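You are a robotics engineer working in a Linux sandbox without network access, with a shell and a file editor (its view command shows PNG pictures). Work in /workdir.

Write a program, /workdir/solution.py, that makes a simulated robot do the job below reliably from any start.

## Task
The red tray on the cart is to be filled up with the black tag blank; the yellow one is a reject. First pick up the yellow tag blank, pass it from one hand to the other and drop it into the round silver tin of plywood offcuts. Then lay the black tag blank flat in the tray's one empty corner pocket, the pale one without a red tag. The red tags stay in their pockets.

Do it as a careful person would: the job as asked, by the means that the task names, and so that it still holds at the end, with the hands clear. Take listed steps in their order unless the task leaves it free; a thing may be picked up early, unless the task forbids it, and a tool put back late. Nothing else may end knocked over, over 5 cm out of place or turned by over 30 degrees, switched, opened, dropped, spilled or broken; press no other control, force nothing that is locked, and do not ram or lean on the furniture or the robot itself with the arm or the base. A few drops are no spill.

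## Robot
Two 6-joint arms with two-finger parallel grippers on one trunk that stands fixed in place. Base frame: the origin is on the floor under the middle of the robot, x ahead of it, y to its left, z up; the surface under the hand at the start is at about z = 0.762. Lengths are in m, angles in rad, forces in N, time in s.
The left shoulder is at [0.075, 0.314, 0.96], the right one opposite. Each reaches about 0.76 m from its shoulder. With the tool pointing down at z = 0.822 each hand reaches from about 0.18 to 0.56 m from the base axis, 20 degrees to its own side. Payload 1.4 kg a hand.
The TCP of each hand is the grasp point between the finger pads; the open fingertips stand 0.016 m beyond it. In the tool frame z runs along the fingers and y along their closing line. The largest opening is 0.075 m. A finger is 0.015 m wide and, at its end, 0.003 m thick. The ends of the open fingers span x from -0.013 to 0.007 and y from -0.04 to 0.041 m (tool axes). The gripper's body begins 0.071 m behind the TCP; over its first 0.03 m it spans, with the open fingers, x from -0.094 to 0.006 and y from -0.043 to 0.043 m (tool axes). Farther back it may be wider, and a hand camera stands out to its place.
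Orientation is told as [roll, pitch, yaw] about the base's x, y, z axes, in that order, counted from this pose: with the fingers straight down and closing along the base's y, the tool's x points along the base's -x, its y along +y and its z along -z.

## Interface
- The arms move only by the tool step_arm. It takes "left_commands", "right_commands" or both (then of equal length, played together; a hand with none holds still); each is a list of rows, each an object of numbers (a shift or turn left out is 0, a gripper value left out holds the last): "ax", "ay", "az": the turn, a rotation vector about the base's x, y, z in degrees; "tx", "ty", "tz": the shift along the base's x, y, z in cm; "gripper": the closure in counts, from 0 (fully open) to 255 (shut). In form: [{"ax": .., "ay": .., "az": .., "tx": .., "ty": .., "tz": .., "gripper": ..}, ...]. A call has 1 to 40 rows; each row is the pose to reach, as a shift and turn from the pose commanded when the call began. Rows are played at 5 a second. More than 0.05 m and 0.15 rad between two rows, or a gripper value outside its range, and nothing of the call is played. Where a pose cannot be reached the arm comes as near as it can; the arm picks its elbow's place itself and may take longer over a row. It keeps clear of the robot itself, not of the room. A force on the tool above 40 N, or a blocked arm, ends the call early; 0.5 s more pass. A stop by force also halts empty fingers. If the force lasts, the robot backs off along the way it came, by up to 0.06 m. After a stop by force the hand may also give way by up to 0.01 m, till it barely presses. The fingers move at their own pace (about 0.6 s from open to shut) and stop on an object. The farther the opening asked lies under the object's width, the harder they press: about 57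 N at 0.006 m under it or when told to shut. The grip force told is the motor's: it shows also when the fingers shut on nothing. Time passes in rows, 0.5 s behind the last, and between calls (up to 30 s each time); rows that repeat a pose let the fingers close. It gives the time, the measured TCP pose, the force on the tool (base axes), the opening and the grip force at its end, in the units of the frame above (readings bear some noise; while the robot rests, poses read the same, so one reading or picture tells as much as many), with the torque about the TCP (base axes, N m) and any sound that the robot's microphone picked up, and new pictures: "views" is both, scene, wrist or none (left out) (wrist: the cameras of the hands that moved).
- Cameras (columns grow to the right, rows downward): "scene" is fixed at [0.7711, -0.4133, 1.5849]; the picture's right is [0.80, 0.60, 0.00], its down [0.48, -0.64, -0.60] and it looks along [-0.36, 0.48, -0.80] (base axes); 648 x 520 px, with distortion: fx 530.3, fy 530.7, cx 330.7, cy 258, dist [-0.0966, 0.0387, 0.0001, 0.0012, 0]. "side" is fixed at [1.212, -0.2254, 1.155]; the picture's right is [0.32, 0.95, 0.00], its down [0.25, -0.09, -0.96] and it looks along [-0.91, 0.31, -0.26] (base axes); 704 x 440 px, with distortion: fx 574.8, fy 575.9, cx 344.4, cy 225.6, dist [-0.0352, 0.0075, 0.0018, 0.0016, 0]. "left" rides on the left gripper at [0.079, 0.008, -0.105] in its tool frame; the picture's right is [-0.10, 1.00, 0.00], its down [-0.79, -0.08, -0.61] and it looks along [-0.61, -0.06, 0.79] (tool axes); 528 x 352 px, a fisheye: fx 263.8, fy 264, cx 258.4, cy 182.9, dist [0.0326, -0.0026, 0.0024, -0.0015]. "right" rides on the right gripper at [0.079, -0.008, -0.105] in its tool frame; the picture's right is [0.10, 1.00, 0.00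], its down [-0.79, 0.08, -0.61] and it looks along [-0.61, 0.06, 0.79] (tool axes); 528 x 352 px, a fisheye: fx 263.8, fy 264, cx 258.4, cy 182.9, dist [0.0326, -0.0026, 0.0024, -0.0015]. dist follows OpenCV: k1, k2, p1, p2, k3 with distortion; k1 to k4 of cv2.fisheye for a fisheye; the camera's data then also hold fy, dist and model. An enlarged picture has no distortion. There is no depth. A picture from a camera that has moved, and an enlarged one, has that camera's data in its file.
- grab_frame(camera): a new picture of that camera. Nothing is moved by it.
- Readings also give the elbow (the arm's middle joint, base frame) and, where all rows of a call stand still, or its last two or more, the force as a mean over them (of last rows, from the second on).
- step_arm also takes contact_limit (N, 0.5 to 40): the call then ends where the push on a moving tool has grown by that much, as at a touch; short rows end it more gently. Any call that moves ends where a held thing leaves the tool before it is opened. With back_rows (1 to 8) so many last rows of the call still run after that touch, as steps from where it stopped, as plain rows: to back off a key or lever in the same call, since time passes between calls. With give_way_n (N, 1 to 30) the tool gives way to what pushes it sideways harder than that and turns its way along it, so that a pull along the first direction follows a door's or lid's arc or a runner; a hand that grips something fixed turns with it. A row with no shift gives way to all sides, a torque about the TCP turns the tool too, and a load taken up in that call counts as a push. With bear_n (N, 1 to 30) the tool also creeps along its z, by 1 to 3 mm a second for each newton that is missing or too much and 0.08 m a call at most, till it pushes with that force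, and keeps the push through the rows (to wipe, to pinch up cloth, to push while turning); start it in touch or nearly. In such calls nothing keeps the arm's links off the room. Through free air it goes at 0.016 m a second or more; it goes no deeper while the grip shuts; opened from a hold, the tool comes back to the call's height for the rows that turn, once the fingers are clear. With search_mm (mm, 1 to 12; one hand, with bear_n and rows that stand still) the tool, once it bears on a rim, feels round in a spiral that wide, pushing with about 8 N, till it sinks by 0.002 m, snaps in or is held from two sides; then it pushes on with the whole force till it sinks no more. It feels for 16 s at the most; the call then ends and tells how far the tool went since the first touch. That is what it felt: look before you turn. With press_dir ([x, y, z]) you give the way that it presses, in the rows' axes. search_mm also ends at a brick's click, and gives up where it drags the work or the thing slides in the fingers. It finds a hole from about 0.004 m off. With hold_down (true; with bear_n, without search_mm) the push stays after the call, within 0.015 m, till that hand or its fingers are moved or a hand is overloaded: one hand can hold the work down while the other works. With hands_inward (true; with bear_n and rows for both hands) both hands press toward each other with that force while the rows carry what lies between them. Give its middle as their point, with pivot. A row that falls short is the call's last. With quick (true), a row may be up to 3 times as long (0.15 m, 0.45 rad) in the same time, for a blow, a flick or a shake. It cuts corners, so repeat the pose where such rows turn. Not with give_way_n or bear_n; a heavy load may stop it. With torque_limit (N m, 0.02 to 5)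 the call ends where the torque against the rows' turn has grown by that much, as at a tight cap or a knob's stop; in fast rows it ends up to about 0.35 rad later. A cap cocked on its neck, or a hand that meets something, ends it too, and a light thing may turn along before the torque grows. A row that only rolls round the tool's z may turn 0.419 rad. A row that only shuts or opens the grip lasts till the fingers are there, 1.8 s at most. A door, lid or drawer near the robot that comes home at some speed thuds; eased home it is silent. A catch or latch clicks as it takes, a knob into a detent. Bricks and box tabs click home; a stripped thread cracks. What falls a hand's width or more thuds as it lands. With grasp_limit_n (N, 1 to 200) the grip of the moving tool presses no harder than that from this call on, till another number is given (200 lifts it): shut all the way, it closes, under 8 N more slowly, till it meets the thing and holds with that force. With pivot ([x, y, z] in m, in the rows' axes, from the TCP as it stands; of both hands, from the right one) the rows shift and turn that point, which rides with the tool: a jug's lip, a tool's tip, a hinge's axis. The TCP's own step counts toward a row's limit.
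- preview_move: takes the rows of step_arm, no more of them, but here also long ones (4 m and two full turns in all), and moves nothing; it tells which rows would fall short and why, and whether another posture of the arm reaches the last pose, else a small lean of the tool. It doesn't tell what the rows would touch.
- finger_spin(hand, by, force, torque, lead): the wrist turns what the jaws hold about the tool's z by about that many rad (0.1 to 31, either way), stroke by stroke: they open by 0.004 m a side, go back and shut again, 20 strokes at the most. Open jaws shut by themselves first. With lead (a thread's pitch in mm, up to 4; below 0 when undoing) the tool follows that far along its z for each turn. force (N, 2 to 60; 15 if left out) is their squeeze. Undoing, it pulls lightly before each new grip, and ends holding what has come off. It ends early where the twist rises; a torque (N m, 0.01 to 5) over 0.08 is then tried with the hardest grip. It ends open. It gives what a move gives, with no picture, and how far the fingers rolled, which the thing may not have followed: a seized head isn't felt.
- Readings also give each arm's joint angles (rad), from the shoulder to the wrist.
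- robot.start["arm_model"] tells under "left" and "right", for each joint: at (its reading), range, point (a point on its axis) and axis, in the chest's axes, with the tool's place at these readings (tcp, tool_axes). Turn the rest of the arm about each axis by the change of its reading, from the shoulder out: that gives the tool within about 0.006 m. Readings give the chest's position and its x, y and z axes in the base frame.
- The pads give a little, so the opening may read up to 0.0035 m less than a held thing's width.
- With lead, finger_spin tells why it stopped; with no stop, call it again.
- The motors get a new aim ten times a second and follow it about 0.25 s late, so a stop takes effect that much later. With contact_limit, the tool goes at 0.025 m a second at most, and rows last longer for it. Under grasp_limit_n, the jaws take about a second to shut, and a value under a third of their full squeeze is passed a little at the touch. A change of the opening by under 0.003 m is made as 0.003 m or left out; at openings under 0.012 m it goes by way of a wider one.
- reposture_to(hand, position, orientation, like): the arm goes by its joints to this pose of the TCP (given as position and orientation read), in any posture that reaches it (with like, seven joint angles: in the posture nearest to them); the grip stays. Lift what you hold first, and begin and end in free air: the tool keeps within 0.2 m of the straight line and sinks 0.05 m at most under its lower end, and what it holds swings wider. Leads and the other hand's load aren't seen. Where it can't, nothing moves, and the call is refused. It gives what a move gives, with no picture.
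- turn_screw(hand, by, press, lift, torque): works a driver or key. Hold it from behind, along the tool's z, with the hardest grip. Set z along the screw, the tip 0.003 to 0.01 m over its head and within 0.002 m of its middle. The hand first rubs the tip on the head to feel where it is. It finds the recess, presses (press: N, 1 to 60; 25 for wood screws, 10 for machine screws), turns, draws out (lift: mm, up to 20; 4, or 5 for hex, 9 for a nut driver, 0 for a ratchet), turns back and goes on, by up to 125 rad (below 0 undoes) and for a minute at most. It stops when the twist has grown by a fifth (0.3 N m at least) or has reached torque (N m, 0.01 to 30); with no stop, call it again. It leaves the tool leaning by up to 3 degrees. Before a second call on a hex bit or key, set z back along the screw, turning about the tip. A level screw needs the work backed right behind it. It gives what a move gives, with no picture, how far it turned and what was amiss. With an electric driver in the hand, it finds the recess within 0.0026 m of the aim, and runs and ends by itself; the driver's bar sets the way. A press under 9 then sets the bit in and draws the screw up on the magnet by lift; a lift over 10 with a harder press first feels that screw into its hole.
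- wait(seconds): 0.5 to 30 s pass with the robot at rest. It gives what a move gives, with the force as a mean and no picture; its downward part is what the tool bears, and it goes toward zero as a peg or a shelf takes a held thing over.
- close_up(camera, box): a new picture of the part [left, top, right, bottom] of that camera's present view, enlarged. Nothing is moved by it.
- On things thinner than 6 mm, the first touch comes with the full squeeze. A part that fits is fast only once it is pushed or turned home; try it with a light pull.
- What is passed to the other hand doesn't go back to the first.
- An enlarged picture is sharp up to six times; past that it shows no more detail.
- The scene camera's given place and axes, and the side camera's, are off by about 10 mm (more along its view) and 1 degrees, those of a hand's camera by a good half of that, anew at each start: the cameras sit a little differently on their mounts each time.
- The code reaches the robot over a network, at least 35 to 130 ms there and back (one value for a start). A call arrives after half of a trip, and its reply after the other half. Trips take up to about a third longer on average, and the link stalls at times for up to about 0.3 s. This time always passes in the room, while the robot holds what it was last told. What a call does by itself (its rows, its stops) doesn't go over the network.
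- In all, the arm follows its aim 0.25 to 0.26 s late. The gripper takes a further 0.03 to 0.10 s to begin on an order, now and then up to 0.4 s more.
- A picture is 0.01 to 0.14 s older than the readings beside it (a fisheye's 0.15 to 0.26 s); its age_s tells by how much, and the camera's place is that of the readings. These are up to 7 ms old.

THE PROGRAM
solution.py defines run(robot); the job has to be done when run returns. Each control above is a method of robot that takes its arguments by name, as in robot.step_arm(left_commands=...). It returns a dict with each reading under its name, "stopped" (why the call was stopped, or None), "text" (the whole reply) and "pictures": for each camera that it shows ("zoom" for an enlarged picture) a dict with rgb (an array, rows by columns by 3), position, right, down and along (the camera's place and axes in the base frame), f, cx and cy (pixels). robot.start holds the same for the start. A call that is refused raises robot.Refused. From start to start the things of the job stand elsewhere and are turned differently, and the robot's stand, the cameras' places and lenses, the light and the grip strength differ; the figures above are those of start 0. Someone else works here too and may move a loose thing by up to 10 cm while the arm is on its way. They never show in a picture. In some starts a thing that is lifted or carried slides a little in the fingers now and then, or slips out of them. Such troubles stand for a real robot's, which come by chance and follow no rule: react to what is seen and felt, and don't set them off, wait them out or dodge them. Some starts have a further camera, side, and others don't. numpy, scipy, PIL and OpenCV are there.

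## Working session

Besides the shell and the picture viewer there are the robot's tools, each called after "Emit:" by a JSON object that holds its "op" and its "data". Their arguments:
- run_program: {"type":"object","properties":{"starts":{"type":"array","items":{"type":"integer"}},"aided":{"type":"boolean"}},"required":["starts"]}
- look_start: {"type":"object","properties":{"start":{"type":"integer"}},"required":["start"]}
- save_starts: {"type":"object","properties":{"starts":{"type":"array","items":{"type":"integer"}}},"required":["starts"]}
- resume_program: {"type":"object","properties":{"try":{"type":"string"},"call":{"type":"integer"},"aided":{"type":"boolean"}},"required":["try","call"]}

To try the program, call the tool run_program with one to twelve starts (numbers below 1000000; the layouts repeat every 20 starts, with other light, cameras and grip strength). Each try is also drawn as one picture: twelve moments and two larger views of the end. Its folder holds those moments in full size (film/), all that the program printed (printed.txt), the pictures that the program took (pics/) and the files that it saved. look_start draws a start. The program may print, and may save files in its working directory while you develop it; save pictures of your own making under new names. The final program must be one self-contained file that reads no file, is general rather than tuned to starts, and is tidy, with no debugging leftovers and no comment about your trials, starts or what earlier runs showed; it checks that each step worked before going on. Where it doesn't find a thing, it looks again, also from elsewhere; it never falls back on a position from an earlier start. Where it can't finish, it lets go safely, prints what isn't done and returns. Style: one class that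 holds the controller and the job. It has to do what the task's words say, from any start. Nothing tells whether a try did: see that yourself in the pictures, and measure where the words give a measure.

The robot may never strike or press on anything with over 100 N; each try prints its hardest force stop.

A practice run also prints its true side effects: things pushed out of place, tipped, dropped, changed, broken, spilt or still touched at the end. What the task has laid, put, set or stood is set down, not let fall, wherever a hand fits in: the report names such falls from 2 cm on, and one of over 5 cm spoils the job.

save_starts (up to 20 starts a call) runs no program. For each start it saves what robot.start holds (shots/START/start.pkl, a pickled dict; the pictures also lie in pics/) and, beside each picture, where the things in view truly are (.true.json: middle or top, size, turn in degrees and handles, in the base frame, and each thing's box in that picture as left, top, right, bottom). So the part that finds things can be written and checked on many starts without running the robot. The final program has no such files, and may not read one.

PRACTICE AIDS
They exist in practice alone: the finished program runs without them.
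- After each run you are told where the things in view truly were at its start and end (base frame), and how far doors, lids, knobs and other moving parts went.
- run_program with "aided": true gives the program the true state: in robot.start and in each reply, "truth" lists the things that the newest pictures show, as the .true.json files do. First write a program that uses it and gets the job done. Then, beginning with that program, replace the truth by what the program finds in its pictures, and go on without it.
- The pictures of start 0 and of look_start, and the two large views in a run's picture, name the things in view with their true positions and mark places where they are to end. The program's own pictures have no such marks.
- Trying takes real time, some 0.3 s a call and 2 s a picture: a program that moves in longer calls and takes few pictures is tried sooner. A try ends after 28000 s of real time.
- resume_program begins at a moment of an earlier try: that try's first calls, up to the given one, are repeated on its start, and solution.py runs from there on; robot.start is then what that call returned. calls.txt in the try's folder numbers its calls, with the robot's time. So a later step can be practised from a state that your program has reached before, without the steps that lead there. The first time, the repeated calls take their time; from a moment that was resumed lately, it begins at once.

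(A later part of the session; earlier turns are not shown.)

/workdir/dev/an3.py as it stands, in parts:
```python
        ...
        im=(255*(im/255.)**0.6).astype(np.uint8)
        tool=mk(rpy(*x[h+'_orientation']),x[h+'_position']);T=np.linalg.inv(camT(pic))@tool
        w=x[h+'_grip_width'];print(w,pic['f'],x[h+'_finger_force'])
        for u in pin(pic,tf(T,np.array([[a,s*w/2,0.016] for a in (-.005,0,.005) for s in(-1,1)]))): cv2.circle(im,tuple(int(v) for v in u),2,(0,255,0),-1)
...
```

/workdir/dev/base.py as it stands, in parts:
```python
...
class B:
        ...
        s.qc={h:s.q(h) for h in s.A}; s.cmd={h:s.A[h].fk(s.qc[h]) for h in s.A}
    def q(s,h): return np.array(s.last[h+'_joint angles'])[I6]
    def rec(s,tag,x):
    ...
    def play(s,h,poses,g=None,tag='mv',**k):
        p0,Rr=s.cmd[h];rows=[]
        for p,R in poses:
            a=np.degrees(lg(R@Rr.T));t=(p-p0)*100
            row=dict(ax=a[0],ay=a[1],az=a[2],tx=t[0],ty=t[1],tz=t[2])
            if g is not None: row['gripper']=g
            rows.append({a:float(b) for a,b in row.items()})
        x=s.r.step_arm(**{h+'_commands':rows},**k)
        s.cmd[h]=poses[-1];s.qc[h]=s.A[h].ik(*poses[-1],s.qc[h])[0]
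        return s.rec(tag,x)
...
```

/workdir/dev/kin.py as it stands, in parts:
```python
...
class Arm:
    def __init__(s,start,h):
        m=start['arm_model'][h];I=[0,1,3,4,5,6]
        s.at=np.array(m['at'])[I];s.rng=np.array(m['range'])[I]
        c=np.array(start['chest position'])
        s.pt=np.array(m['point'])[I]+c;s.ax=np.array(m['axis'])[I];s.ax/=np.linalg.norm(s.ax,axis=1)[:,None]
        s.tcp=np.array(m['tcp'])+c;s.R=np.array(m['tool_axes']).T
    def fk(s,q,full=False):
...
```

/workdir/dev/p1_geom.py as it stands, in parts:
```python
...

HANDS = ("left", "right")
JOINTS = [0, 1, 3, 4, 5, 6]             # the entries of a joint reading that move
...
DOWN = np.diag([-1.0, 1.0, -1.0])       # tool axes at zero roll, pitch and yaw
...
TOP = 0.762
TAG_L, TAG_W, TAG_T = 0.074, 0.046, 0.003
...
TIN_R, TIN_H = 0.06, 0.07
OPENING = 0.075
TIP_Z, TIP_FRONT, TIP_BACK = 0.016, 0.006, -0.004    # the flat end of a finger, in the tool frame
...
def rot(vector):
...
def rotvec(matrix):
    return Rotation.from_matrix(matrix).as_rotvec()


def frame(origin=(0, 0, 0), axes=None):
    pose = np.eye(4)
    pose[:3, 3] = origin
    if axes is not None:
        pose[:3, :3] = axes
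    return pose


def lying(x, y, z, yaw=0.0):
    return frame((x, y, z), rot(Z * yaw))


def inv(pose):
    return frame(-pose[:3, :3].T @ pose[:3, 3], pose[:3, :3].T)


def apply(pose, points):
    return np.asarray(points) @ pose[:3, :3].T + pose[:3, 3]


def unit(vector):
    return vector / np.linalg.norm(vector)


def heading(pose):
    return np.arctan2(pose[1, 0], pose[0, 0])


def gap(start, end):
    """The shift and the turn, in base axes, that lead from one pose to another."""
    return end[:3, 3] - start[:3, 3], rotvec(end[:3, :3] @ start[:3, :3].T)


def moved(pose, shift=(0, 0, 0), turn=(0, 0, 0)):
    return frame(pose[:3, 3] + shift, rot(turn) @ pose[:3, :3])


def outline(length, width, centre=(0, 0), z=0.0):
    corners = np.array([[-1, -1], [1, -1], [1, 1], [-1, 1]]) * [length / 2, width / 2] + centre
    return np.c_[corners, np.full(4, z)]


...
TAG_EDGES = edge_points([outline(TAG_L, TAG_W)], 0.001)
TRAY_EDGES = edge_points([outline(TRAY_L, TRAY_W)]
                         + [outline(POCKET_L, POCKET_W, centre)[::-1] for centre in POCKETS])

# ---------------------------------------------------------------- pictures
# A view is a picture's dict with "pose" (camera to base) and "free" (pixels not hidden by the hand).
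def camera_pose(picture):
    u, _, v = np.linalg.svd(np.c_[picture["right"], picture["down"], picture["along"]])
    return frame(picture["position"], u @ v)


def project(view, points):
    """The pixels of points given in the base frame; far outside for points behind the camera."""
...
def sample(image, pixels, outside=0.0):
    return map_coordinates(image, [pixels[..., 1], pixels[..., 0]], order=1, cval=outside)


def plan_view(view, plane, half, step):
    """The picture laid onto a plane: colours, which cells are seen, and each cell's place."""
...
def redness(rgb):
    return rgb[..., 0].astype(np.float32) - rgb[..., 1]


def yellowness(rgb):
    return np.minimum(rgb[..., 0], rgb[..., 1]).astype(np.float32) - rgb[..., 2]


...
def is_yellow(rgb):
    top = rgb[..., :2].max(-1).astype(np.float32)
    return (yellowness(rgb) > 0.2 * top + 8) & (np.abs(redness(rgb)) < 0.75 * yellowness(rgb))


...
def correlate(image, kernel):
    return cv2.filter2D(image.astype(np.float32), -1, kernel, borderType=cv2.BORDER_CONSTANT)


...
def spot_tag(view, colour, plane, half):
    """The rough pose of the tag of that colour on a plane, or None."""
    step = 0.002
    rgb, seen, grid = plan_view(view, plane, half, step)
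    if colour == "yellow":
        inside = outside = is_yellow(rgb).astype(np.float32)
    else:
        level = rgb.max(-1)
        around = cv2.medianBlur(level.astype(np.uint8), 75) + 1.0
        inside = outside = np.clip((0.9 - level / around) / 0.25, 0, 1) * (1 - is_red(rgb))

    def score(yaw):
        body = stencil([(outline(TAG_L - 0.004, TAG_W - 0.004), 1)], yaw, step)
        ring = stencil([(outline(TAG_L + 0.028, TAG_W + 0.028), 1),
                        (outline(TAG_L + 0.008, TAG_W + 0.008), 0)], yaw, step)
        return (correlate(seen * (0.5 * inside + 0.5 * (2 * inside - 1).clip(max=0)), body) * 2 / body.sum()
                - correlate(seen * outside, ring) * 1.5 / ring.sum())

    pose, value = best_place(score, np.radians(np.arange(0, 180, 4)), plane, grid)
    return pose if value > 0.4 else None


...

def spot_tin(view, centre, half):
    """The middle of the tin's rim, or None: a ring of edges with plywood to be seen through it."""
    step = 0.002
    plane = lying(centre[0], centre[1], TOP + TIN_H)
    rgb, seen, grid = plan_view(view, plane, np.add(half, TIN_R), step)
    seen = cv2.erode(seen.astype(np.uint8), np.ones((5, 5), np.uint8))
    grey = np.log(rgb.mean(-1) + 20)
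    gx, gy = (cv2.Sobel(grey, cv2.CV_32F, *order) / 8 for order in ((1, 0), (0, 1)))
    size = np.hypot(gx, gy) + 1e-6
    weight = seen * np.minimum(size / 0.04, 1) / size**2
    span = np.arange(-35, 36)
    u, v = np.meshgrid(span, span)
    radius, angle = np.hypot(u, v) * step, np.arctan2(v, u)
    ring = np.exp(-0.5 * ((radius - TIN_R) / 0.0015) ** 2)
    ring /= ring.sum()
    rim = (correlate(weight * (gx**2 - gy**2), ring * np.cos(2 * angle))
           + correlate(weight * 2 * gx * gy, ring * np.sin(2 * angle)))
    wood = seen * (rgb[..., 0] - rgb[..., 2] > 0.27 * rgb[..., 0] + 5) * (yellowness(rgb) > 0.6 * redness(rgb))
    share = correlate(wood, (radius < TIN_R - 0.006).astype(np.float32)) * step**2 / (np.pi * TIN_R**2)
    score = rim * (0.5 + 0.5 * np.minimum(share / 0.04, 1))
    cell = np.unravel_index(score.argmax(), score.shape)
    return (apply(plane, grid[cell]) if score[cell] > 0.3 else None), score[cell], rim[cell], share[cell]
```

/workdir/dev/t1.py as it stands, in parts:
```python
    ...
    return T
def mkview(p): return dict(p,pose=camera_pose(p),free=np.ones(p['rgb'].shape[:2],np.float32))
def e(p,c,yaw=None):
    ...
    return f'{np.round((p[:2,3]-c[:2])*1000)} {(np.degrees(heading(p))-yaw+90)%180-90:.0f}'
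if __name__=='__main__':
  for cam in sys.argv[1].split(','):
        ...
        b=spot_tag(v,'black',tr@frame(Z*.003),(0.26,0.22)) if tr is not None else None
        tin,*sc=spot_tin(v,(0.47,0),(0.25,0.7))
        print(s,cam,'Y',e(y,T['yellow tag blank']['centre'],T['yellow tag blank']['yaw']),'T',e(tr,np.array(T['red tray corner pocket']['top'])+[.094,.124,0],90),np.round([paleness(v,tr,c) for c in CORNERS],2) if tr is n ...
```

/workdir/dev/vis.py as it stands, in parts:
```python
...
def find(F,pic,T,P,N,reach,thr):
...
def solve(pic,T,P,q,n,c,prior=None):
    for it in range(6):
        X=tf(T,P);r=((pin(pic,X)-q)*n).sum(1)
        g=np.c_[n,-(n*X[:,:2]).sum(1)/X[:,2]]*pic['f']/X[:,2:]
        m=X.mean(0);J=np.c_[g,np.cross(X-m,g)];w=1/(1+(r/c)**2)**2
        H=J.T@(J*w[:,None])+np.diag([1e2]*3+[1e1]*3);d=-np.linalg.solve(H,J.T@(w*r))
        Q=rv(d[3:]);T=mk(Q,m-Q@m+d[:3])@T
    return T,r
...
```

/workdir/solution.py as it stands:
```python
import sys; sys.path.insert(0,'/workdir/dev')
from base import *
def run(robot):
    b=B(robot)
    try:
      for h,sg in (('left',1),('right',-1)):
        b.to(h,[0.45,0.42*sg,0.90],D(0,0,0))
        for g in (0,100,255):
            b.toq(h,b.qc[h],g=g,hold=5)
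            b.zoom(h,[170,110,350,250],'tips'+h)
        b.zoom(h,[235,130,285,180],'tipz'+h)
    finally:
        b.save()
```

```bash
cd /workdir/dev; python3 - <<'E'
s=open('p1_geom.py').read()
i=s.index('def spot_tin')
s=s[:i]+'''def ring_support(view, plane, half, step):
    """For each cell of a plane, how well the picture's edges follow the tin's circle round it."""
    rgb, seen, grid = plan_view(view, plane, half, step)
    seen = cv2.erode(seen.astype(np.uint8), np.ones((5, 5), np.uint8))
    grey = np.log(rgb.mean(-1) + 20)
    gx, gy = (cv2.Sobel(grey, cv2.CV_32F, *order) / 8 for order in ((1, 0), (0, 1)))
    size = np.hypot(gx, gy) + 1e-6
    weight = seen * np.minimum(size / 0.04, 1) / size**2
    u, v = np.meshgrid(*[np.arange(-0.07, 0.0701, step)] * 2)
    ring, angle = np.exp(-0.5 * ((np.hypot(u, v) - TIN_R) / 0.002) ** 2), np.arctan2(v, u)
    support = (correlate(weight * (gx**2 - gy**2), ring * np.cos(2 * angle))
               + correlate(weight * 2 * gx * gy, ring * np.sin(2 * angle)))
    return support / ring.sum(), rgb, grid


def spot_tin(view, centre, half):
    """The middle of the tin's rim, or None: a ring over a ring, with plywood colours seen through it."""
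    step, half = 0.002, np.add(half, TIN_R)
    rim, rgb, grid = ring_support(view, lying(*centre[:2], TOP + TIN_H), half, step)
    foot = cv2.dilate(ring_support(view, lying(*centre[:2], TOP), half, step)[0], np.ones((7, 7)))
    wood = (rgb[..., 0] - rgb[..., 2] > 0.2 * rgb[..., 0] + 4) & (yellowness(rgb) > 0.6 * redness(rgb))
    share = cv2.blur(wood.astype(np.float32), (45, 45))
    score = rim * (0.6 + 0.8 * np.clip(foot, 0, 0.5)) * (0.6 + 0.4 * np.minimum(share / 0.04, 1))
    cell = np.unravel_index(score.argmax(), score.shape)
    DBG(score[cell], rim[cell], foot[cell], share[cell])
    return grid[cell] + (*centre[:2], TOP + TIN_H) if score[cell] > 0.36 else None


def white_gains(rgb):
    """The factors that make the picture's grey things grey."""
    pixels = rgb.reshape(-1, 3).astype(np.float32)
    top = pixels.max(1)
    grey = pixels[(top > 70) & (top < 245) & (pixels.min(1) > 0.6 * top)]
    if len(grey) < 500:
        return np.ones(3)
    return 1 / np.median(grey / grey.mean(1, keepdims=True), 0)


def find_edges(view, image, pose, edges, reach, least):
    """Where the image falls off most steeply, outwards, within reach of each of a model's edge points."""
    points, normals = edges
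    pixels = project(view, apply(pose, points))
    along = project(view, apply(pose, points + 1e-4 * np.cross(normals, Z))) - pixels
    outward = project(view, apply(pose, points + 1e-4 * normals)) - pixels
    across = np.c_[along[:, 1], -along[:, 0]] / (np.linalg.norm(along, axis=1, keepdims=True) + 1e-12)
    scale = (across * outward).sum(1) * 1e4
    across, scale = across * np.sign(scale)[:, None], np.abs(scale)
    shown = sample(view["free"], pixels) > 0.99
    if not shown.any():
        return shown, shown, pixels, across, scale
    span = np.clip(reach * scale, 2, 90)[:, None]
    steps = np.arange(-int(span[shown].max()) - 2.0, int(span[shown].max()) + 3)
    profile = sample(image, pixels[:, None] + steps[:, None] * across[:, None], np.nan)
    fall, steps = np.nan_to_num(profile[:, :-2] - profile[:, 2:]), steps[1:-1]
    merit = fall * (1 - 0.6 * (steps / span) ** 2) * (np.abs(steps) <= span)
    merit = merit[:, 1:-1] * (fall[:, 1:-1] >= np.maximum(fall[:, :-2], fall[:, 2:]))
    rows, peak = np.arange(len(points)), merit.argmax(1) + 1
    a, b, c = (fall[rows, peak + k] for k in (-1, 0, 1))
    offset = steps[peak] + np.clip(0.5 * (a - c) / np.minimum(a - 2 * b + c, -1e-6), -1, 1)
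    found = pixels + offset[:, None] * across
    good = shown & (merit.max(1) > least) & (sample(view["free"], found) > 0.99)
    return shown, good, found, across, scale


def fit_edges(view, image, pose, edges, reaches, slack, least=6.0):
    """Moves a model until its edges lie on those of the image.

    slack tells how far the given pose may be off: along and about its own three axes. Returns the
    new pose, and which edge points are in sight and which of them lie on an edge.
    """
    image = cv2.GaussianBlur(image, (0, 0), 0.8)
    start, change, stiffness = pose, np.zeros(6), 1 / np.square(slack)

    def posed(twist):
        return start @ frame(twist[:3], rot(twist[3:]))

    for reach in reaches:
        shown, good, found, across, scale = find_edges(view, image, posed(change), edges, reach, least)
        if good.sum() < 20:
            return pose, shown, good & False

        def misses(twist):
            pixels = project(view, apply(posed(twist), edges[0][good]))
            return ((pixels - found[good]) * across[good]).sum(1)

        width = max(1.0, 0.5 * reach * np.median(scale[good]))
        miss = misses(change)
        slope = np.array([(misses(change + nudge) - miss) / 1e-5 for nudge in np.eye(6) * 1e-5]).T
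        for _ in range(4):
            weight = 0.1 / (1 + (miss / width) ** 2) ** 2
            step = np.linalg.solve(slope.T @ (slope * weight[:, None]) + np.diag(stiffness),
                                   -slope.T @ (weight * miss) - stiffness * change)
            change, miss = change + step, miss + slope @ step
    good[good] = np.abs(miss) < np.maximum(1.0, 0.0004 * scale[good])
    return posed(change), shown, good


def finger_end(view, other, near):
    """The pixel of a fingertip's front corner: what is dark near there, but not in the other view."""
    pixel = project(view, near)
    upward = unit(project(view, near + 0.001 * view["tool"][:3, 0]) - pixel)
    size = view["f"] / 0.14
    here, there = (cv2.GaussianBlur(v["rgb"][..., 0].astype(np.float32), (0, 0), 0.8) for v in (view, other))
    sideways, up = np.meshgrid(np.arange(-0.016 * size, 0.016 * size, 0.5),
                               np.arange(-0.022 * size, 0.016 * size, 0.5))
    pixels = pixel + up[..., None] * upward + sideways[..., None] * [upward[1], -upward[0]]
    dark = sample(here, pixels, 255) < 0.66 * sample(there, pixels)
    count, labels, stats, _ = cv2.connectedComponentsWithStats(dark.astype(np.uint8))
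    if count < 2:
        return None
    finger = labels == 1 + stats[1:, cv2.CC_STAT_AREA].argmax()
    end = up[finger].max()
    middle = sideways[finger & (up > end - 0.0006 * size)].mean()
    return pixel + end * upward + middle * np.array([upward[1], -upward[0]])


def sight_line(view, pixel):
    """The direction, in the base frame, of a pixel of an enlarged picture."""
    return view["pose"][:3, :3] @ unit(np.r_[(pixel - (view["cx"], view["cy"])) / view["f"], 1])


def hand_parts(opening):
    """Convex parts that cover the fingers and the gripper's body, in the tool frame."""
    inner = opening / 2
    tip = [(x, inner + y, TIP_Z) for x in (TIP_BACK, TIP_FRONT) for y in (0, 0.003)]
    knuckle = [(x, inner + y, -0.008) for x in (-0.026, 0.008) for y in (0, 0.009)]
    root = [(x, inner + y, -0.04) for x in (-0.065, 0.01) for y in (0, 0.026)]
    slide = [(x, inner + y, -0.06) for x in (-0.094, 0.01) for y in (0, 0.03)]
    body = [(x, y, z) for x in (-0.094, -0.02) for y in (-0.06, 0.06) for z in (-0.09, -0.044)]
    finger = [np.array(part) for part in (tip + knuckle, knuckle + root, root + slide)]
    return finger + [part * (1, -1, 1) for part in finger] + [np.array(body)]
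'''
s=s.replace('''    return (yellowness(rgb) > 0.2 * top + 8) & (np.abs(redness(rgb)) < 0.75 * yellowness(rgb))''','''    return (yellowness(rgb) > 0.1 * top + 8) & (np.abs(redness(rgb)) < 0.75 * yellowness(rgb))''')
s=s.replace('HANDS = (','def DBG(*a, **k): pass\nHANDS = (')
open('p1_geom.py','w').write(s)
s=open('t1.py').read()
s=s.replace("def mkview(p): return dict(p,","def mkview(p): return dict(p,rgb=p['rgb'].astype(np.float32)*white_gains(p['rgb']).astype(np.float32),")
s=s.replace("tin,*sc=spot_tin(v,(0.47,0),(0.25,0.7))","import p1_geom;sc=[];p1_geom.DBG=lambda *a:sc.extend(a);tin=spot_tin(v,(0.47,0),(0.25,0.7))")
open('t1.py','w').write(s)
E
sed -i 's/around = cv2.medianBlur(level.astype(np.uint8), 75)/around = cv2.medianBlur(level.clip(0, 255).astype(np.uint8), 75)/' p1_geom.py
python3 t1.py scene 0 20 | sed 's/ T .* tin/ tin/'
cat > p3_job.py <<'E'


def grasp_pose(tag, side, lean):
    """The tool pose that takes a lying tag by its long edges, with the fingertips level with its foot.

    side (1 or -1) tells over which end the camera stands; a lean above zero lowers the camera.
    """
    axes = np.diag([side, -side, -1.0]) @ rot(-Y * lean)
    corner = np.array([np.interp(lean, (-0.05, 0.05), (TIP_BACK, TIP_FRONT)), 0, TIP_Z])
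    return tag @ frame(-Z * TAG_T - axes @ corner, axes)


class Trouble(Exception):
    """A step that did not work, and why."""


class TagJob:
    """The controller of both arms and the job."""

    def __init__(self, robot):
        self.robot = robot
        self.state = robot.start
        self.lenses = robot.start["pictures"]
        self.gains = {name: white_gains(picture["rgb"]) for name, picture in self.lenses.items()}
        self.aim = {hand: self.tool(hand) for hand in HANDS}
        self.mount = {hand: inv(self.tool(hand)) @ camera_pose(self.lenses[hand]) for hand in HANDS}
        self.mount_error = {hand: np.eye(4) for hand in HANDS}
        self.chain = {hand: self.read_chain(hand) for hand in HANDS}

    # ------------------------------------------------------------ readings and kinematics

    def tool(self, hand):
        axes = Rotation.from_euler("xyz", self.state[hand + "_orientation"]).as_matrix() @ DOWN
        return frame(self.state[hand + "_position"], axes)

    def joints(self, hand):
        return np.array(self.state[hand + "_joint angles"])[JOINTS]

    def opening(self, hand):
        return self.state[hand + "_grip_width"]

    def read_chain(self, hand):
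        model = self.robot.start["arm_model"][hand]
        chest = frame(self.state["chest position"], np.transpose(self.state["chest axes"]))
        chain = {key: np.array(model[key])[JOINTS] for key in ("at", "range", "point", "axis")}
        chain["point"] = apply(chest, chain["point"])
        chain["axis"] = np.array([unit(chest[:3, :3] @ axis) for axis in chain["axis"]])
        chain["tool"] = chest @ frame(model["tcp"], Rotation.from_matrix(np.transpose(model["tool_axes"])).as_matrix())
        return chain

    def forward(self, hand, joints):
        """The tool pose at these joint angles, and how each joint shifts and turns it."""
        chain, link, points, axes = self.chain[hand], np.eye(4), [], []
        for point, axis, angle in zip(chain["point"], chain["axis"], joints - chain["at"]):
            points.append(apply(link, point))
            axes.append(link[:3, :3] @ axis)
            turn = rot(axis * angle)
            link = link @ frame(point - turn @ point, turn)
        pose = link @ chain["tool"]
        return pose, np.vstack([np.cross(axes, pose[:3, 3] - points).T, np.transpose(axes)])

    def inverse(self, hand, pose, seed=None):
        """Joint angles for a tool pose, and how far they stay from the limits (below 0: out of reach)."""
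        chain = self.chain[hand]
        if seed is None:
            offset = pose[:3, 3] - chain["point"][0]
            seed = np.array([np.arctan2(offset[1], offset[0]) * chain["axis"][0][2], 0.7, 1.2, 1.0, 1.57, 0])
            seed[5] = rotvec(self.forward(hand, seed)[0][:3, :3].T @ pose[:3, :3])[2] * chain["axis"][5] @ chain["tool"][:3, 2]
        joints, weights = seed.copy(), np.repeat([1, 0.2], 3)
        for _ in range(30):
            reached, slopes = self.forward(hand, joints)
            miss, slopes = np.concatenate(gap(reached, pose)) * weights, slopes * weights[:, None]
            if np.linalg.norm(miss) < 2e-5:
                room = np.minimum(joints - chain["range"][:, 0], chain["range"][:, 1] - joints)
                return joints, min(room.min(), 0.5 * (joints[2] - 0.15))
            step = np.linalg.solve(slopes.T @ slopes + 1e-5 * np.eye(6), slopes.T @ miss)
            joints += step * min(1, 0.4 / np.abs(step).max())
            joints[2] = max(joints[2], 0.05)
        return joints, -1.0

    def room(self, hand, *poses):
        return min(self.inverse(hand, pose)[1] for pose in poses)

    # ------------------------------------------------------------ motion

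    def play(self, paths, grips=None, **options):
        """Sends lists of tool poses, one a row, for one or both hands. Returns why it stopped, or None."""
        count = max(map(len, paths.values()))
        for first in range(0, count, 40):
            commands, ends = {}, {}
            for hand, path in paths.items():
                rows = commands[hand + "_commands"] = []
                for index in range(first, min(first + 40, count)):
                    ends[hand] = path[min(index, len(path) - 1)]
                    shift, turn = gap(self.aim[hand], ends[hand])
                    values = np.r_[shift * 100, np.degrees(turn)].tolist()
                    rows.append(dict(zip(("tx", "ty", "tz", "ax", "ay", "az"), values)))
                    if grips and hand in grips:
                        rows[-1]["gripper"] = round(255 * (1 - grips[hand] / OPENING))
            self.state = self.robot.step_arm(**commands, **options)
            if self.state["stopped"]:
                self.aim.update({hand: self.tool(hand) for hand in paths})
                return self.state["stopped"]
            self.aim.update(ends)
        return None

    def grip(self, hand, opening, rows=5, **options):
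        return self.play({hand: [self.aim[hand]] * rows}, {hand: opening}, **options)

    def straight(self, start, end, step=0.02):
        shift, turn = gap(start, end)
        count = int(max(np.linalg.norm(shift) / step, np.linalg.norm(turn) / 0.1)) + 1
        return [moved(start, shift * k, turn * k) for k in np.arange(1, count + 1) / count]

    def swing(self, hand, pose):
        """A path on which all joints turn evenly, easing in and out."""
        start, _ = self.inverse(hand, self.aim[hand], self.joints(hand))
        end, room = self.inverse(hand, pose)
        if room < 0:
            raise Trouble(f"a pose is out of the {hand} hand's reach")
        coarse = [self.forward(hand, start + (end - start) * k)[0] for k in np.linspace(0, 1, 11)]
        steps = np.array([np.linalg.norm(gap(a, b), axis=1) for a, b in zip(coarse, coarse[1:])])
        count = int((10 * steps.max(0) / (0.028, 0.09)).max()) + 2
        eased = 0.5 - 0.5 * np.cos(np.pi * np.arange(1, count + 1) / count)
        return [self.forward(hand, start + (end - start) * k)[0] for k in eased]

    def travel(self, **poses):
        return self.play({hand: self.swing(hand, pose) for hand, pose in poses.items()})

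    def reach(self, hand, pose, within=0.002, tries=4, step=0.02):
        """Goes straight to a pose and pushes on till the readings, which trail the aim, are there."""
        stopped = self.play({hand: self.straight(self.aim[hand], pose, step)})
        for _ in range(tries):
            shift, turn = gap(self.tool(hand), pose)
            if stopped or max(np.linalg.norm(shift), 0.1 * np.linalg.norm(turn)) < within:
                break
            stopped = self.play({hand: self.straight(self.aim[hand], moved(self.aim[hand], shift, turn), step)})
        return stopped

    # ------------------------------------------------------------ cameras

    def view(self, camera, picture):
        """A picture with its colours balanced, its camera's pose put right and the own hand masked."""
        view = dict(picture, pose=camera_pose(picture), free=np.ones(picture["rgb"].shape[:2], np.float32),
                    rgb=(picture["rgb"] * self.gains[camera]).astype(np.float32))
        if camera in HANDS:
            view["tool"] = view["pose"] @ inv(self.mount[camera])
            view["pose"] = view["tool"] @ self.mount_error[camera] @ self.mount[camera]
            for part in hand_parts(self.opening(camera)):
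                self.hide(view, apply(view["tool"], part))
        return view

    @staticmethod
    def hide(view, points):
        pixels = project(view, points)
        hull = cv2.convexHull(pixels[pixels[:, 0] > -1e4].clip(-5000, 5000).astype(np.int32))
        if hull is not None:
            cv2.fillConvexPoly(view["free"], hull, 0)
            cv2.polylines(view["free"], [hull], True, 0, 2 + int(view["f"] / 150))

    def look(self, camera):
        return self.view(camera, self.robot.grab_frame(camera=camera)["pictures"][camera])

    def look_at(self, hand, points):
        """An enlarged picture from a hand's camera that takes in these points."""
        lens = dict(self.lenses[hand], pose=self.tool(hand) @ self.mount_error[hand] @ self.mount[hand])
        height, width = lens["rgb"].shape[:2]
        pixels = project(lens, points)
        low = np.clip(pixels.min(0), (90, 10), (width - 150, height - 70))
        high = np.clip(pixels.max(0), low + 50, (width - 90, height - 10))
        box = np.r_[low, high].round().astype(int).tolist()
        return self.view(hand, self.robot.close_up(camera=hand, box=box)["pictures"]["zoom"])

    def calibrate(self, hand):
        """Finds where a hand's camera truly sits, from its fingertips when shut and when open."""
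        window = apply(self.tool(hand), outline(0.03, 0.1, z=TIP_Z))
        self.grip(hand, 0)
        shut = self.look_at(hand, window)
        self.grip(hand, OPENING)
        wide = self.look_at(hand, window)
        half = self.opening(hand) / 2 + 0.001
        tips = np.array([(TIP_FRONT, y, TIP_Z) for y in (-half, 0, half)])
        pairs = ((wide, shut), (shut, wide), (wide, shut))
        pixels = [finger_end(*pair, apply(pair[0]["tool"], tip)) for pair, tip in zip(pairs, tips)]
        if any(pixel is None for pixel in pixels):
            return False
        lines = np.array([view["tool"][:3, :3].T @ sight_line(view, pixel) for (view, _), pixel in zip(pairs, pixels)])
        eye = (self.mount_error[hand] @ self.mount[hand])[:3, 3]
        system = np.vstack([np.c_[np.cross(line, np.eye(3)).T, np.cross(line, np.cross(lines[1], tip - tips[1]))]
                            for line, tip in zip(lines, tips)])
        wanted = np.concatenate([np.cross(line, tip - eye) for line, tip in zip(lines, tips)])
        answer = np.linalg.lstsq(system, wanted, rcond=None)[0]
        residue = np.abs(system @ answer - wanted).max()
        DBG("calib", hand, answer[:3] * 1000, np.degrees(answer[3]), residue * 1000, views=(shut, wide), pixels=pixels)
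        if residue > 0.0005 or np.linalg.norm(answer[:3]) > 0.02 or abs(answer[3]) > 0.04:
            return False
        turn = rot(lines[1] * answer[3])
        self.mount_error[hand] = frame(eye + answer[:3] - turn @ eye, turn) @ self.mount_error[hand]
        return True
E
cat > dbg.py <<'E'


# ---- development trailer
import pickle as _pk, sys as _sys
np.set_printoptions(precision=2, suppress=True, linewidth=200)
_LOG = []
_R = {}
def _slim(o):
    if isinstance(o, dict) and 'rgb' in o:
        return {k: (np.clip(v, 0, 255).astype(np.uint8) if k in ('rgb', 'free') else v) for k, v in o.items()}
    if isinstance(o, (tuple, list)): return [_slim(v) for v in o]
    return o
def DBG(*a, **k):
    job = _R.get('job')
    t = job.state['time_s'] if job else 0
    print(f'[{t:.0f}|{len(_LOG)}]', *[np.round(v, 3) if isinstance(v, (float, np.floating)) else v for v in a])
    _LOG.append((a, {n: _slim(v) for n, v in k.items()}, {n: v for n, v in job.state.items() if n not in ('pictures', 'arm_model')} if job else None))
_init = TagJob.__init__
def _i2(self, robot):
    _init(self, robot); _R['job'] = self
TagJob.__init__ = _i2
_run = run
def run(robot):
    import io, contextlib, traceback
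    with open('dbg.txt', 'w') as f, contextlib.redirect_stdout(f):
        try: _run(robot)
        except Exception: traceback.print_exc(file=f)
        finally:
            j = _R['job']; _pk.dump((_LOG, j.mount_error, j.mount, j.gains), open('log.pkl', 'wb'))
    print(''.join(open('dbg.txt').readlines()[-2:])[-400:])
E
cat > exp.py <<'E'


def run(robot):
    j = TagJob(robot)
    sc = j.view('scene', robot.start['pictures']['scene'])
    tag = spot_tag(sc, 'yellow', lying(0.47, 0, TOP + TAG_T), (0.3, 0.8))
    j.travel(left=frame((0.38, 0.3, 0.94), DOWN), right=frame((0.38, -0.3, 0.94), DOWN))
    for h in HANDS: j.calibrate(h)
    h = 'left'
    opts = [(abs(l) - 0.1 * min(r, .5), s, l) for s in (1, -1) for l in np.radians([0, 5, -5, 10, -10, 15, -15, 20, -20, 25, -25, 30, -30])
            for g in [grasp_pose(tag, s, l)] for r in [j.room(h, g, moved(g, Z * 0.04))] if r > 0.08]
    _, side, lean = min(opts); DBG('side', side, np.degrees(lean))
    j.travel(left=moved(grasp_pose(tag, side, lean), Z * 0.09))
    for height in (0.04, 0.015, 0.004, 0.0, -0.003, None):
        v = j.look_at(h, apply(tag, outline(TAG_L + 0.03, TAG_W + 0.04)))
        if height == 0.04:
            v = j.look_at(h, apply(tag, outline(0.16, 0.16)))
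            t2 = spot_tag(v, 'yellow', tag, 0.1)
            tag = t2 if t2[:3, 0] @ tag[:3, 0] > 0 else t2 @ lying(0, 0, 0, np.pi)
        tag, shown, good = fit_edges(v, yellowness(v['rgb']), tag, TAG_EDGES, (0.008, 0.004, 0.002, 0.001), (.02, .02, .02, .1, .1, .2))
        rel = inv(grasp_pose(tag, side, lean)) @ v['tool']
        DBG('tag', tag[:3, 3] * 1000, np.degrees(rotvec(tag[:3, :3] @ rot(-Z * heading(tag)))), np.degrees(heading(tag)), shown.sum(), good.sum(), 'rel', rel[:3, 3] * 1000, np.degrees(rotvec(rel[:3, :3])), j.state['left_wrist_force'], view=v, tag=tag)
        if height is None: break
        j.reach(h, moved(grasp_pose(tag, side, lean), Z * height), tries=4 if height >= 0 else 1)
    j.grip(h, 0, 6)
    DBG('grip', j.opening(h), j.state['left_finger_force'])
    for k in range(2):
        v = j.look_at(h, apply(tag, outline(TAG_L + 0.03, TAG_W + 0.04)))
        tag, shown, good = fit_edges(v, yellowness(v['rgb']), tag, TAG_EDGES, (0.008, 0.004, 0.002, 0.001), (.02, .02, .02, .1, .1, .2))
        rel = inv(grasp_pose(tag, side, lean)) @ v['tool']
        DBG('held', j.opening(h), shown.sum(), good.sum(), 'rel', rel[:3, 3] * 1000, np.degrees(rotvec(rel[:3, :3])), j.state['left_wrist_force'], view=v, tag=tag)
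        held = inv(v['tool']) @ tag
        if k == 0: DBG(j.reach(h, moved(j.tool(h), Z * 0.05)))
        tag = j.tool(h) @ held
E
cat > build.sh <<'E'
#!/bin/bash
# build.sh exp -> p1+p3+exp+dbg ; build.sh -> p1+p3+p4+dbg
cd /workdir/dev
if [ "$1" = "" ]; then cat p1_geom.py p3_job.py p4_task.py dbg.py > ../solution.py; else cat p1_geom.py p3_job.py "$@" dbg.py > ../solution.py; fi
python3 -m py_compile ../solution.py
E
chmod +x build.sh; ./build.sh exp.py
```

```text
0 scene Y [ 0. 10.] 0 tin [5. 0.] [0.72 0.72 0.7  0.25] 2.0s
1 scene Y [-26.   7.] 0 tin [-18.  -6.] [0.66 0.66 0.68 0.28] 2.0s
2 scene Y [ 11. -16.] 0 tin [  2. -16.] [0.84 0.84 0.79 0.31] 2.0s
3 scene Y [-14. -27.] 2 tin [ -8. -15.] [0.6  0.6  0.74 0.4 ] 2.0s
4 scene Y [-12.   4.] -1 tin [-16.  15.] [0.79 0.79 0.75 0.48] 2.0s
5 scene Y [15. -5.] 1 tin [19.  3.] [0.75 0.75 0.69 0.26] 2.0s
6 scene Y [-13.  15.] -1 tin [-6.  9.] [0.79 0.79 0.75 0.34] 2.0s
7 scene Y [-11.  -3.] -2 tin [ -4. -12.] [0.83 0.83 0.71 0.81] 2.1s
8 scene Y [-19.  26.] 2 tin [-10.  19.] [0.77 0.77 0.73 0.46] 2.0s
9 scene Y [ 6. -7.] 0 tin [ 3. -3.] [0.61 0.61 0.69 0.38] 2.0s
10 scene Y [ -4. -12.] 0 tin [  1. -20.] [0.85 0.85 0.73 0.58] 2.0s
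11 scene Y [-1.  4.] 1 tin [-7.  0.] [0.8  0.8  0.72 0.39] 2.1s
12 scene Y [-9. -4.] -3 tin [10.  7.] [0.7  0.7  0.64 0.15] 2.1s
13 scene Y [  8. -22.] 1 tin [  6. -41.] [0.79 0.79 0.73 0.48] 2.0s
14 scene Y [-5.  5.] 2 tin [-6.  5.] [0.83 0.83 0.74 0.46] 2.0s
15 scene Y [9. 7.] 2 tin [15. -1.] [0.79 0.79 0.73 0.61] 1.9s
16 scene Y [  0. -14.] -3 tin [-1. -5.] [0.76 0.76 0.74 0.24] 1.9s
17 scene Y None tin [3. 8.] [0.73 0.73 0.55 0.58] 2.0s
18 scene Y [ 5. -9.] 4 tin [15.  3.] [0.65 0.65 0.72 0.53] 2.0s
19 scene Y [ -4. -10.] 1 tin [  2. -14.] [0.79 0.79 0.72 0.36] 2.1s
```

Emit:
{"op": "run_program", "data": {"starts": [1,13]}}

```text
start 1: the program ran to its end; ended at 38 s after 41 calls; force stops 0; side effects: yellow blank was dragged, not carried; picture: runs/005_start1/film.png
truly, at the start (base frame, m): yellow tag blank middle [0.404, 0.485, 0.764], turned -100.0 degrees; offcut tin middle [0.42, -0.254, 0.797], turned -10.0 degrees; black tag blank middle [0.365, 0.1, 0.771], turned -90.0 degrees; red tray corner pocket top [0.341, -0.024, 0.766], turned -90.0 degrees; red tag blank middle [0.342, 0.224, 0.768], turned -90.0 degrees; red tag blank middle [0.342, 0.141, 0.768], turned -90.0 degrees; red tag blank middle [0.397, 0.224, 0.768], turned -90.0 degrees; red tag blank middle [0.397, 0.141, 0.768], turned -90.0 degrees; red tag blank middle [0.342, 0.059, 0.768], turned -90.0 degrees; red tag blank middle [0.396, -0.024, 0.768], turned -90.0 degrees; red tag blank middle [0.397, 0.059, 0.768], turned -90.0 degrees; red tray middle [0.435, 0.1, 0.765], turned -90.0 degrees; red tag blank middle [0.474, 0.224, 0.768], turned -90.0 degrees; red tag blank middle [0.474, 0.141, 0.768], turned -90.0 degrees; red tag blank middle [0.473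, -0.024, 0.768], turned -90.0 degrees; plywood offcut middle [0.396, -0.23, 0.769], turned -136.0 degrees
truly, at the end (base frame, m): yellow tag blank middle [0.383, 0.562, 0.764], turned -98.0 degrees; offcut tin middle [0.42, -0.254, 0.797], turned -10.0 degrees; black tag blank middle [0.365, 0.1, 0.771], turned -90.0 degrees; red tray corner pocket top [0.341, -0.024, 0.766], turned -90.0 degrees; plywood offcut middle [0.389, -0.269, 0.769], turned -64.0 degrees; plywood offcut middle [0.425, -0.288, 0.769], turned 8.0 degrees; plywood offcut middle [0.396, -0.23, 0.769], turned -136.0 degrees; plywood offcut middle [0.453, -0.26, 0.769], turned 80.0 degrees; plywood offcut middle [0.436, -0.224, 0.769], turned 152.0 degrees; red tag blank middle [0.397, 0.224, 0.768], turned -90.0 degrees; red tag blank middle [0.474, 0.224, 0.768], turned -90.0 degrees; red tag blank middle [0.342, 0.224, 0.768], turned -90.0 degrees; red tag blank middle [0.529, 0.224, 0.768], turned -90.0 degrees; red tag blank middle [0.396, -0.024, 0.768], turned -90.0 degrees; red tag blank middle [0.473, -0.024, 0.768], turned -90.0 degrees; red tag blank middle [0.528, -0.024, 0.768], turned -90.0 degrees
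[38|11] None
[38|12] held 0.0 178 0 rel [-3.34 -4.2  -4.26] [ 0.62 -0.64  0.02] [2.7, 3.1, -0.4]

start 13: the program ran to its end; ended at 42 s after 46 calls; force stops 0; side effects: yellow blank was dragged, not carried; picture: runs/005_start13/film.png
truly, at the start (base frame, m): yellow tag blank middle [0.502, 0.6, 0.764], turned 15.0 degrees; offcut tin middle [0.404, -0.079, 0.797], turned -2.0 degrees; black tag blank middle [0.45, 0.249, 0.771], turned -90.0 degrees; red tray corner pocket top [0.426, 0.125, 0.766], turned -90.0 degrees; plywood offcut middle [0.413, -0.112, 0.769], turned 16.0 degrees; plywood offcut middle [0.376, -0.098, 0.769], turned -56.0 degrees; plywood offcut middle [0.416, -0.047, 0.769], turned 160.0 degrees; red tag blank middle [0.427, 0.373, 0.768], turned -90.0 degrees; stop box plug middle [0.284, -0.035, 0.592], turned -90.0 degrees; red tag blank middle [0.481, 0.373, 0.768], turned -90.0 degrees; red tag blank middle [0.426, 0.29, 0.768], turned -90.0 degrees
truly, at the end (base frame, m): yellow tag blank middle [0.406, 0.588, 0.764], turned 18.0 degrees; offcut tin middle [0.404, -0.079, 0.797], turned -2.0 degrees; black tag blank middle [0.45, 0.249, 0.771], turned -90.0 degrees; red tray corner pocket top [0.426, 0.125, 0.766], turned -90.0 degrees; red tag blank middle [0.481, 0.373, 0.768], turned -90.0 degrees; red tag blank middle [0.558, 0.373, 0.768], turned -90.0 degrees; plywood offcut middle [0.413, -0.112, 0.769], turned 16.0 degrees; red tag blank middle [0.427, 0.373, 0.768], turned -90.0 degrees; plywood offcut middle [0.376, -0.098, 0.769], turned -56.0 degrees; red tag blank middle [0.614, 0.373, 0.768], turned -90.0 degrees; plywood offcut middle [0.438, -0.08, 0.769], turned 88.0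 degrees; plywood offcut middle [0.377, -0.058, 0.769], turned -128.0 degrees; plywood offcut middle [0.416, -0.047, 0.769], turned 160.0 degrees; red tag blank middle [0.482, 0.29, 0.768], turned -90.0 degrees; red tag blank middle [0.559, 0.29, 0.768], turned -90.0 degrees; red tag blank middle [0.426, 0.29, 0.768], turned -90.0 degrees
[42|11] None
[42|12] held 0.0 204 0 rel [-6.13  1.79 -8.72] [-0.41 -1.5  -0.17] [-4.9, -3.8, 0.3]
```

```bash
cd /workdir; cat runs/005_start1/dbg.txt runs/005_start13/dbg.txt; cat > dev/show.py <<'E'
import sys,pickle
from p1_geom import *
def img(v,k):
    im=v['rgb'][:,:,::-1].copy()
    if 'free' in v:
        c,_=cv2.findContours((v['free']==0).astype(np.uint8),cv2.RETR_LIST,cv2.CHAIN_APPROX_SIMPLE);cv2.drawContours(im,c,-1,(255,128,0),1)
    def dots(P,col):
        for u in project(v,P):
            if np.abs(u).max()<3000: cv2.circle(im,tuple(int(x*16) for x in u),10,col,-1,cv2.LINE_AA,4)
    if k.get('tag') is not None: dots(apply(k['tag'],TAG_EDGES[0][::4]),(255,0,255))
    if k.get('tray') is not None: dots(apply(k['tray'],TRAY_EDGES[0][::2]),(0,255,0))
    if k.get('points') is not None: dots(np.array(k['points']),(0,255,255))
    for p in k.get('pixels',[]):
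        if p is not None: cv2.circle(im,tuple(int(x*16) for x in p),24,(0,255,0),-1,cv2.LINE_AA,4)
    return im
def tile(ims,w=3,size=528):
    ims=[cv2.resize(i,None,fx=size/max(i.shape),fy=size/max(i.shape),interpolation=cv2.INTER_AREA) for i in ims]
    ims=[np.pad(i,((0,size-i.shape[0]),(0,size-i.shape[1]),(0,0))) for i in ims]
    w=min(w,len(ims))
    while len(ims)%w: ims.append(ims[0]*0)
    return np.vstack([np.hstack(ims[i:i+w]) for i in range(0,len(ims),w)])
if __name__=='__main__':
    ims=[];size=528;w=3
    for a in sys.argv[1:]:
        if a.startswith('s='): size=int(a[2:]);w=1600//size;continue
        run,idx=a.split(':');L=pickle.load(open(f'/workdir/runs/{run}/log.pkl','rb'))[0]
        for i in idx.split(','):
            _,k,_=L[int(i)]
            for v in ([k['view']] if 'view' in k else k['views']):
                im=img(v,k);cv2.putText(im,f'{run[4:]}:{i}',(5,20),0,0.6,(0,255,255),2);ims.append(im)
    cv2.imwrite('/workdir/dev/v.png',tile(ims,w,size))
E
cd dev; python3 show.py s=400 005_start1:0,5,6 005_start13:1,5,6
```

```text
[9|0] calib left [ 2.13 -2.43 -0.19] 0.012 0.006
[13|1] calib right [-0.26  7.72  3.87] -0.362 0.813
[13|2] side -1 0.0
[17|3] tag [405.88 501.47 760.92] [ 2.77 -2.15 -0.04] 77.78 240 240 rel [ 10.15  21.34 -98.47] [-1.47  2.86 -1.64] [-2.0, -2.6, 0.7]
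[20|4] tag [405.88 501.47 760.92] [ 2.77 -2.15 -0.04] 77.78 240 0 rel [ -3.78  -2.9  -39.94] [ 0.17 -0.54 -0.07] [-2.2, -2.5, 1.8]
[24|5] tag [405.88 501.47 760.92] [ 2.77 -2.15 -0.04] 77.78 240 0 rel [ -0.96  -1.39 -13.59] [-0.09  0.11  0.08] [0.2, 0.5, -1.1]
[25|6] tag [405.88 501.47 760.92] [ 2.77 -2.15 -0.04] 77.78 240 0 rel [-0.73 -1.27 -5.19] [ 0.26 -0.25  0.01] [0.7, 0.8, 2.8]
[29|7] tag [405.88 501.47 760.92] [ 2.77 -2.15 -0.04] 77.78 240 0 rel [-0.77 -1.54 -3.87] [ 0.04 -0.07  0.29] [-0.5, 0.9, 10.0]
[31|8] tag [405.88 501.47 760.92] [ 2.77 -2.15 -0.04] 77.78 240 0 rel [-0.97 -1.62 -4.47] [0.18 0.01 0.2 ] [0.6, 1.3, 7.1]
[33|9] grip 0.0 39.9
[33|10] held 0.0 177 0 rel [-3.15 -3.32 -4.2 ] [ 0.61 -0.54 -0.04] [0.6, 0.5, 6.3]
[38|11] None
[38|12] held 0.0 178 0 rel [-3.34 -4.2  -4.26] [ 0.62 -0.64  0.02] [2.7, 3.1, -0.4]
[9|0] calib left [-6.68  0.25 10.99] 0.022 0.089
[13|1] calib right [-2.68  1.99 13.9 ] -0.677 0.068
[13|2] side -1 15.0
[17|3] tag [497.19 596.5  755.11] [-0.5   3.25 -0.01] 13.52 240 240 rel [-28.66 -21.15 -96.97] [-0.54 -3.45 -2.35] [2.6, 1.0, -1.8]
[21|4] tag [497.19 596.5  755.11] [-0.5   3.25 -0.01] 13.52 240 0 rel [ -8.93   0.75 -40.28] [-0.04  0.18  0.06] [4.0, 2.3, 0.3]
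[25|5] tag [497.19 596.5  755.11] [-0.5   3.25 -0.01] 13.52 240 0 rel [ -2.5   -0.5  -15.54] [ 0.09  0.4  -0.03] [5.0, 3.3, 0.0]
[29|6] tag [497.19 596.5  755.11] [-0.5   3.25 -0.01] 13.52 240 0 rel [-1.73 -0.45 -9.01] [0.25 0.08 0.06] [-6.3, -4.1, 7.6]
[33|7] tag [497.19 596.5  755.11] [-0.5   3.25 -0.01] 13.52 240 0 rel [-1.23 -0.43 -8.38] [ 0.24 -0.02  0.  ] [-8.6, -5.0, 12.9]
[35|8] tag [497.19 596.5  755.11] [-0.5   3.25 -0.01] 13.52 240 0 rel [-1.69 -0.62 -9.31] [ 0.09 -0.68  0.07] [4.1, 4.5, 8.2]
[37|9] grip 0.0 40.9
[37|10] held 0.0 205 0 rel [-6.37  1.79 -8.69] [-0.37 -1.48 -0.18] [0.5, 0.6, 7.5]
[42|11] None
[42|12] held 0.0 204 0 rel [-6.13  1.79 -8.72] [-0.41 -1.5  -0.17] [-4.9, -3.8, 0.3]
```

View /workdir/dev/v.png

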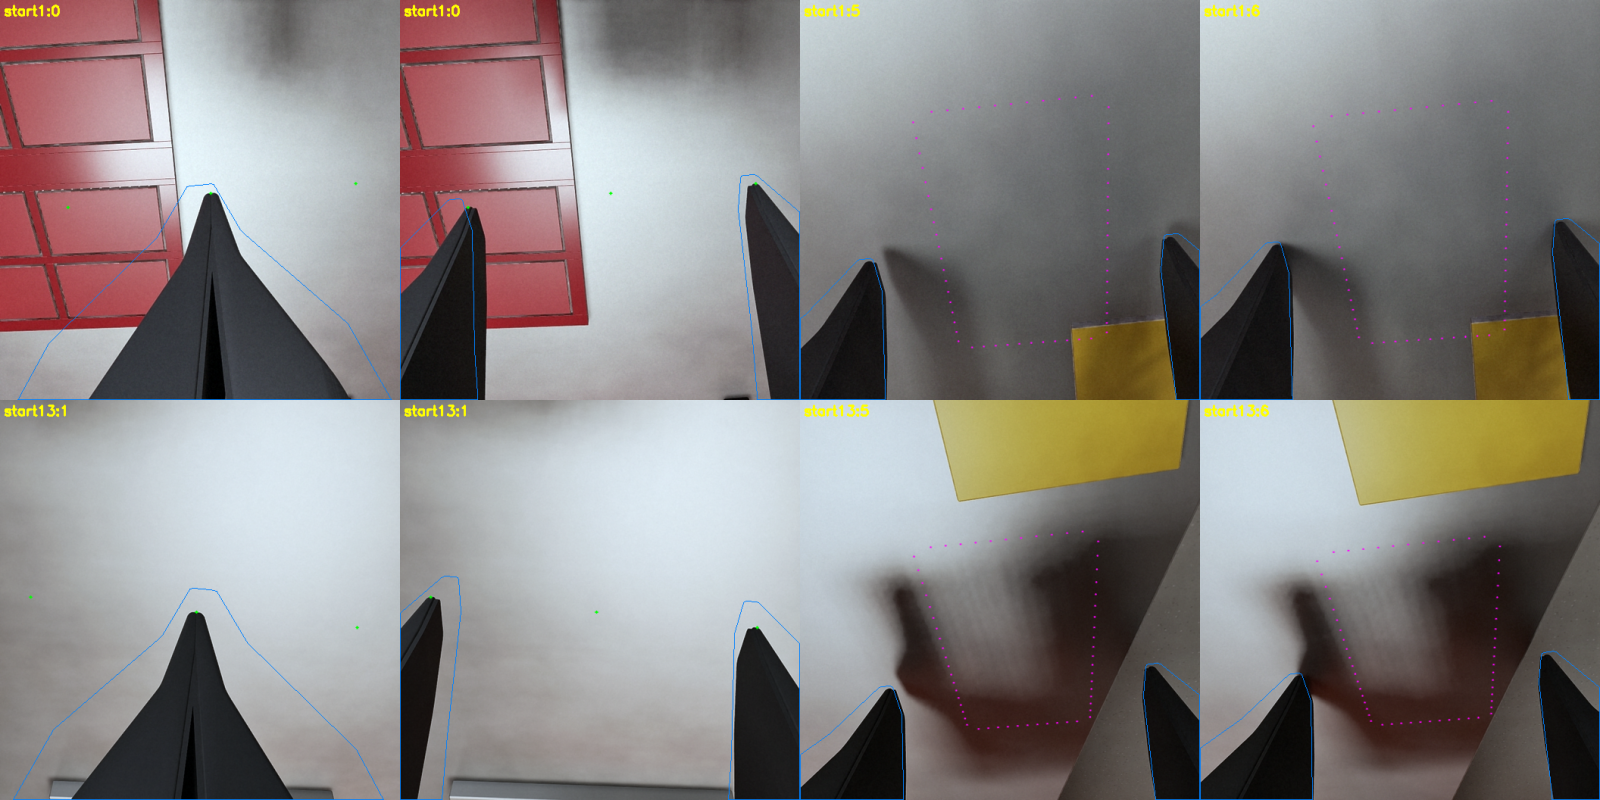

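```bash
cd /workdir/dev
cat > exp.py <<'E'


def measure(j, h, tag, wide):
    v = j.look_at(h, apply(tag, outline(0.2, 0.2) if wide else outline(TAG_L + 0.03, TAG_W + 0.04)))
    if wide:
        t2 = spot_tag(v, 'yellow', tag, 0.15)
        tag = t2 if t2[:3, 0] @ tag[:3, 0] > 0 else t2 @ lying(0, 0, 0, np.pi)
    tag, shown, good = fit_edges(v, yellowness(v['rgb']), tag, TAG_EDGES, (0.008, 0.004, 0.002, 0.001), (.02, .02, .02, .1, .1, .2))
    tips = apply(inv(tag) @ v['tool'], [(x, y * j.opening(h) / 2, TIP_Z) for y in (-1, 1) for x in (TIP_FRONT, TIP_BACK)])
    DBG('tag', tag[:3, 3] * 1000, np.degrees(rotvec(tag[:3, :3] @ rot(-Z * heading(tag))))[:2], shown.sum(), good.sum(), 'tip', tips.mean(0)[:2] * 1000, (tips[:, 2] + TAG_T) * 1000, 'F', j.state[h + '_wrist_force'], j.opening(h), view=v, tag=tag)
    return tag if good.sum() > 100 else None

def run(robot):
    j = TagJob(robot)
    sc = j.view('scene', robot.start['pictures']['scene'])
    tag = spot_tag(sc, 'yellow', lying(0.47, 0, TOP + TAG_T), (0.3, 0.8))
    j.travel(left=frame((0.38, 0.3, 0.94), DOWN), right=frame((0.38, -0.3, 0.94), DOWN))
    for h in HANDS: j.calibrate(h)
    h = 'left'
    for attempt in range(4):
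        opts = [(abs(l) - 0.1 * min(r, .5), s, l) for s in (1, -1) for l in np.radians([0, 5, -5, 10, -10, 15, -15, 20, -20, 25, -25, 30, -30])
                for g in [grasp_pose(tag, s, l)] for r in [j.room(h, g, moved(g, Z * 0.04))] if r > 0.08]
        _, side, lean = min(opts); DBG('side', side, np.degrees(lean))
        j.travel(left=moved(grasp_pose(tag, side, lean), Z * 0.09))
        tag = measure(j, h, tag, True)
        for height in (0.04, 0.015, 0.005):
            j.reach(h, moved(grasp_pose(tag, side, lean), Z * height))
            t2 = measure(j, h, tag, False)
            if t2 is None: break
            tag = t2
        else: break
        j.reach(h, moved(j.tool(h), Z * 0.06), tries=0)
        tag = measure(j, h, tag, True)
    for k in range(7):
        j.play({h: [moved(j.aim[h], -Z * 0.002)]})
        tag = measure(j, h, tag, False)
    j.grip(h, 0, 6)
    tag = measure(j, h, tag, False)
    held = inv(j.tool(h)) @ tag
    DBG(j.reach(h, moved(j.tool(h), Z * 0.05)))
    measure(j, h, j.tool(h) @ held, False)
E
./build.sh exp.py
```

```text
(no output)
```

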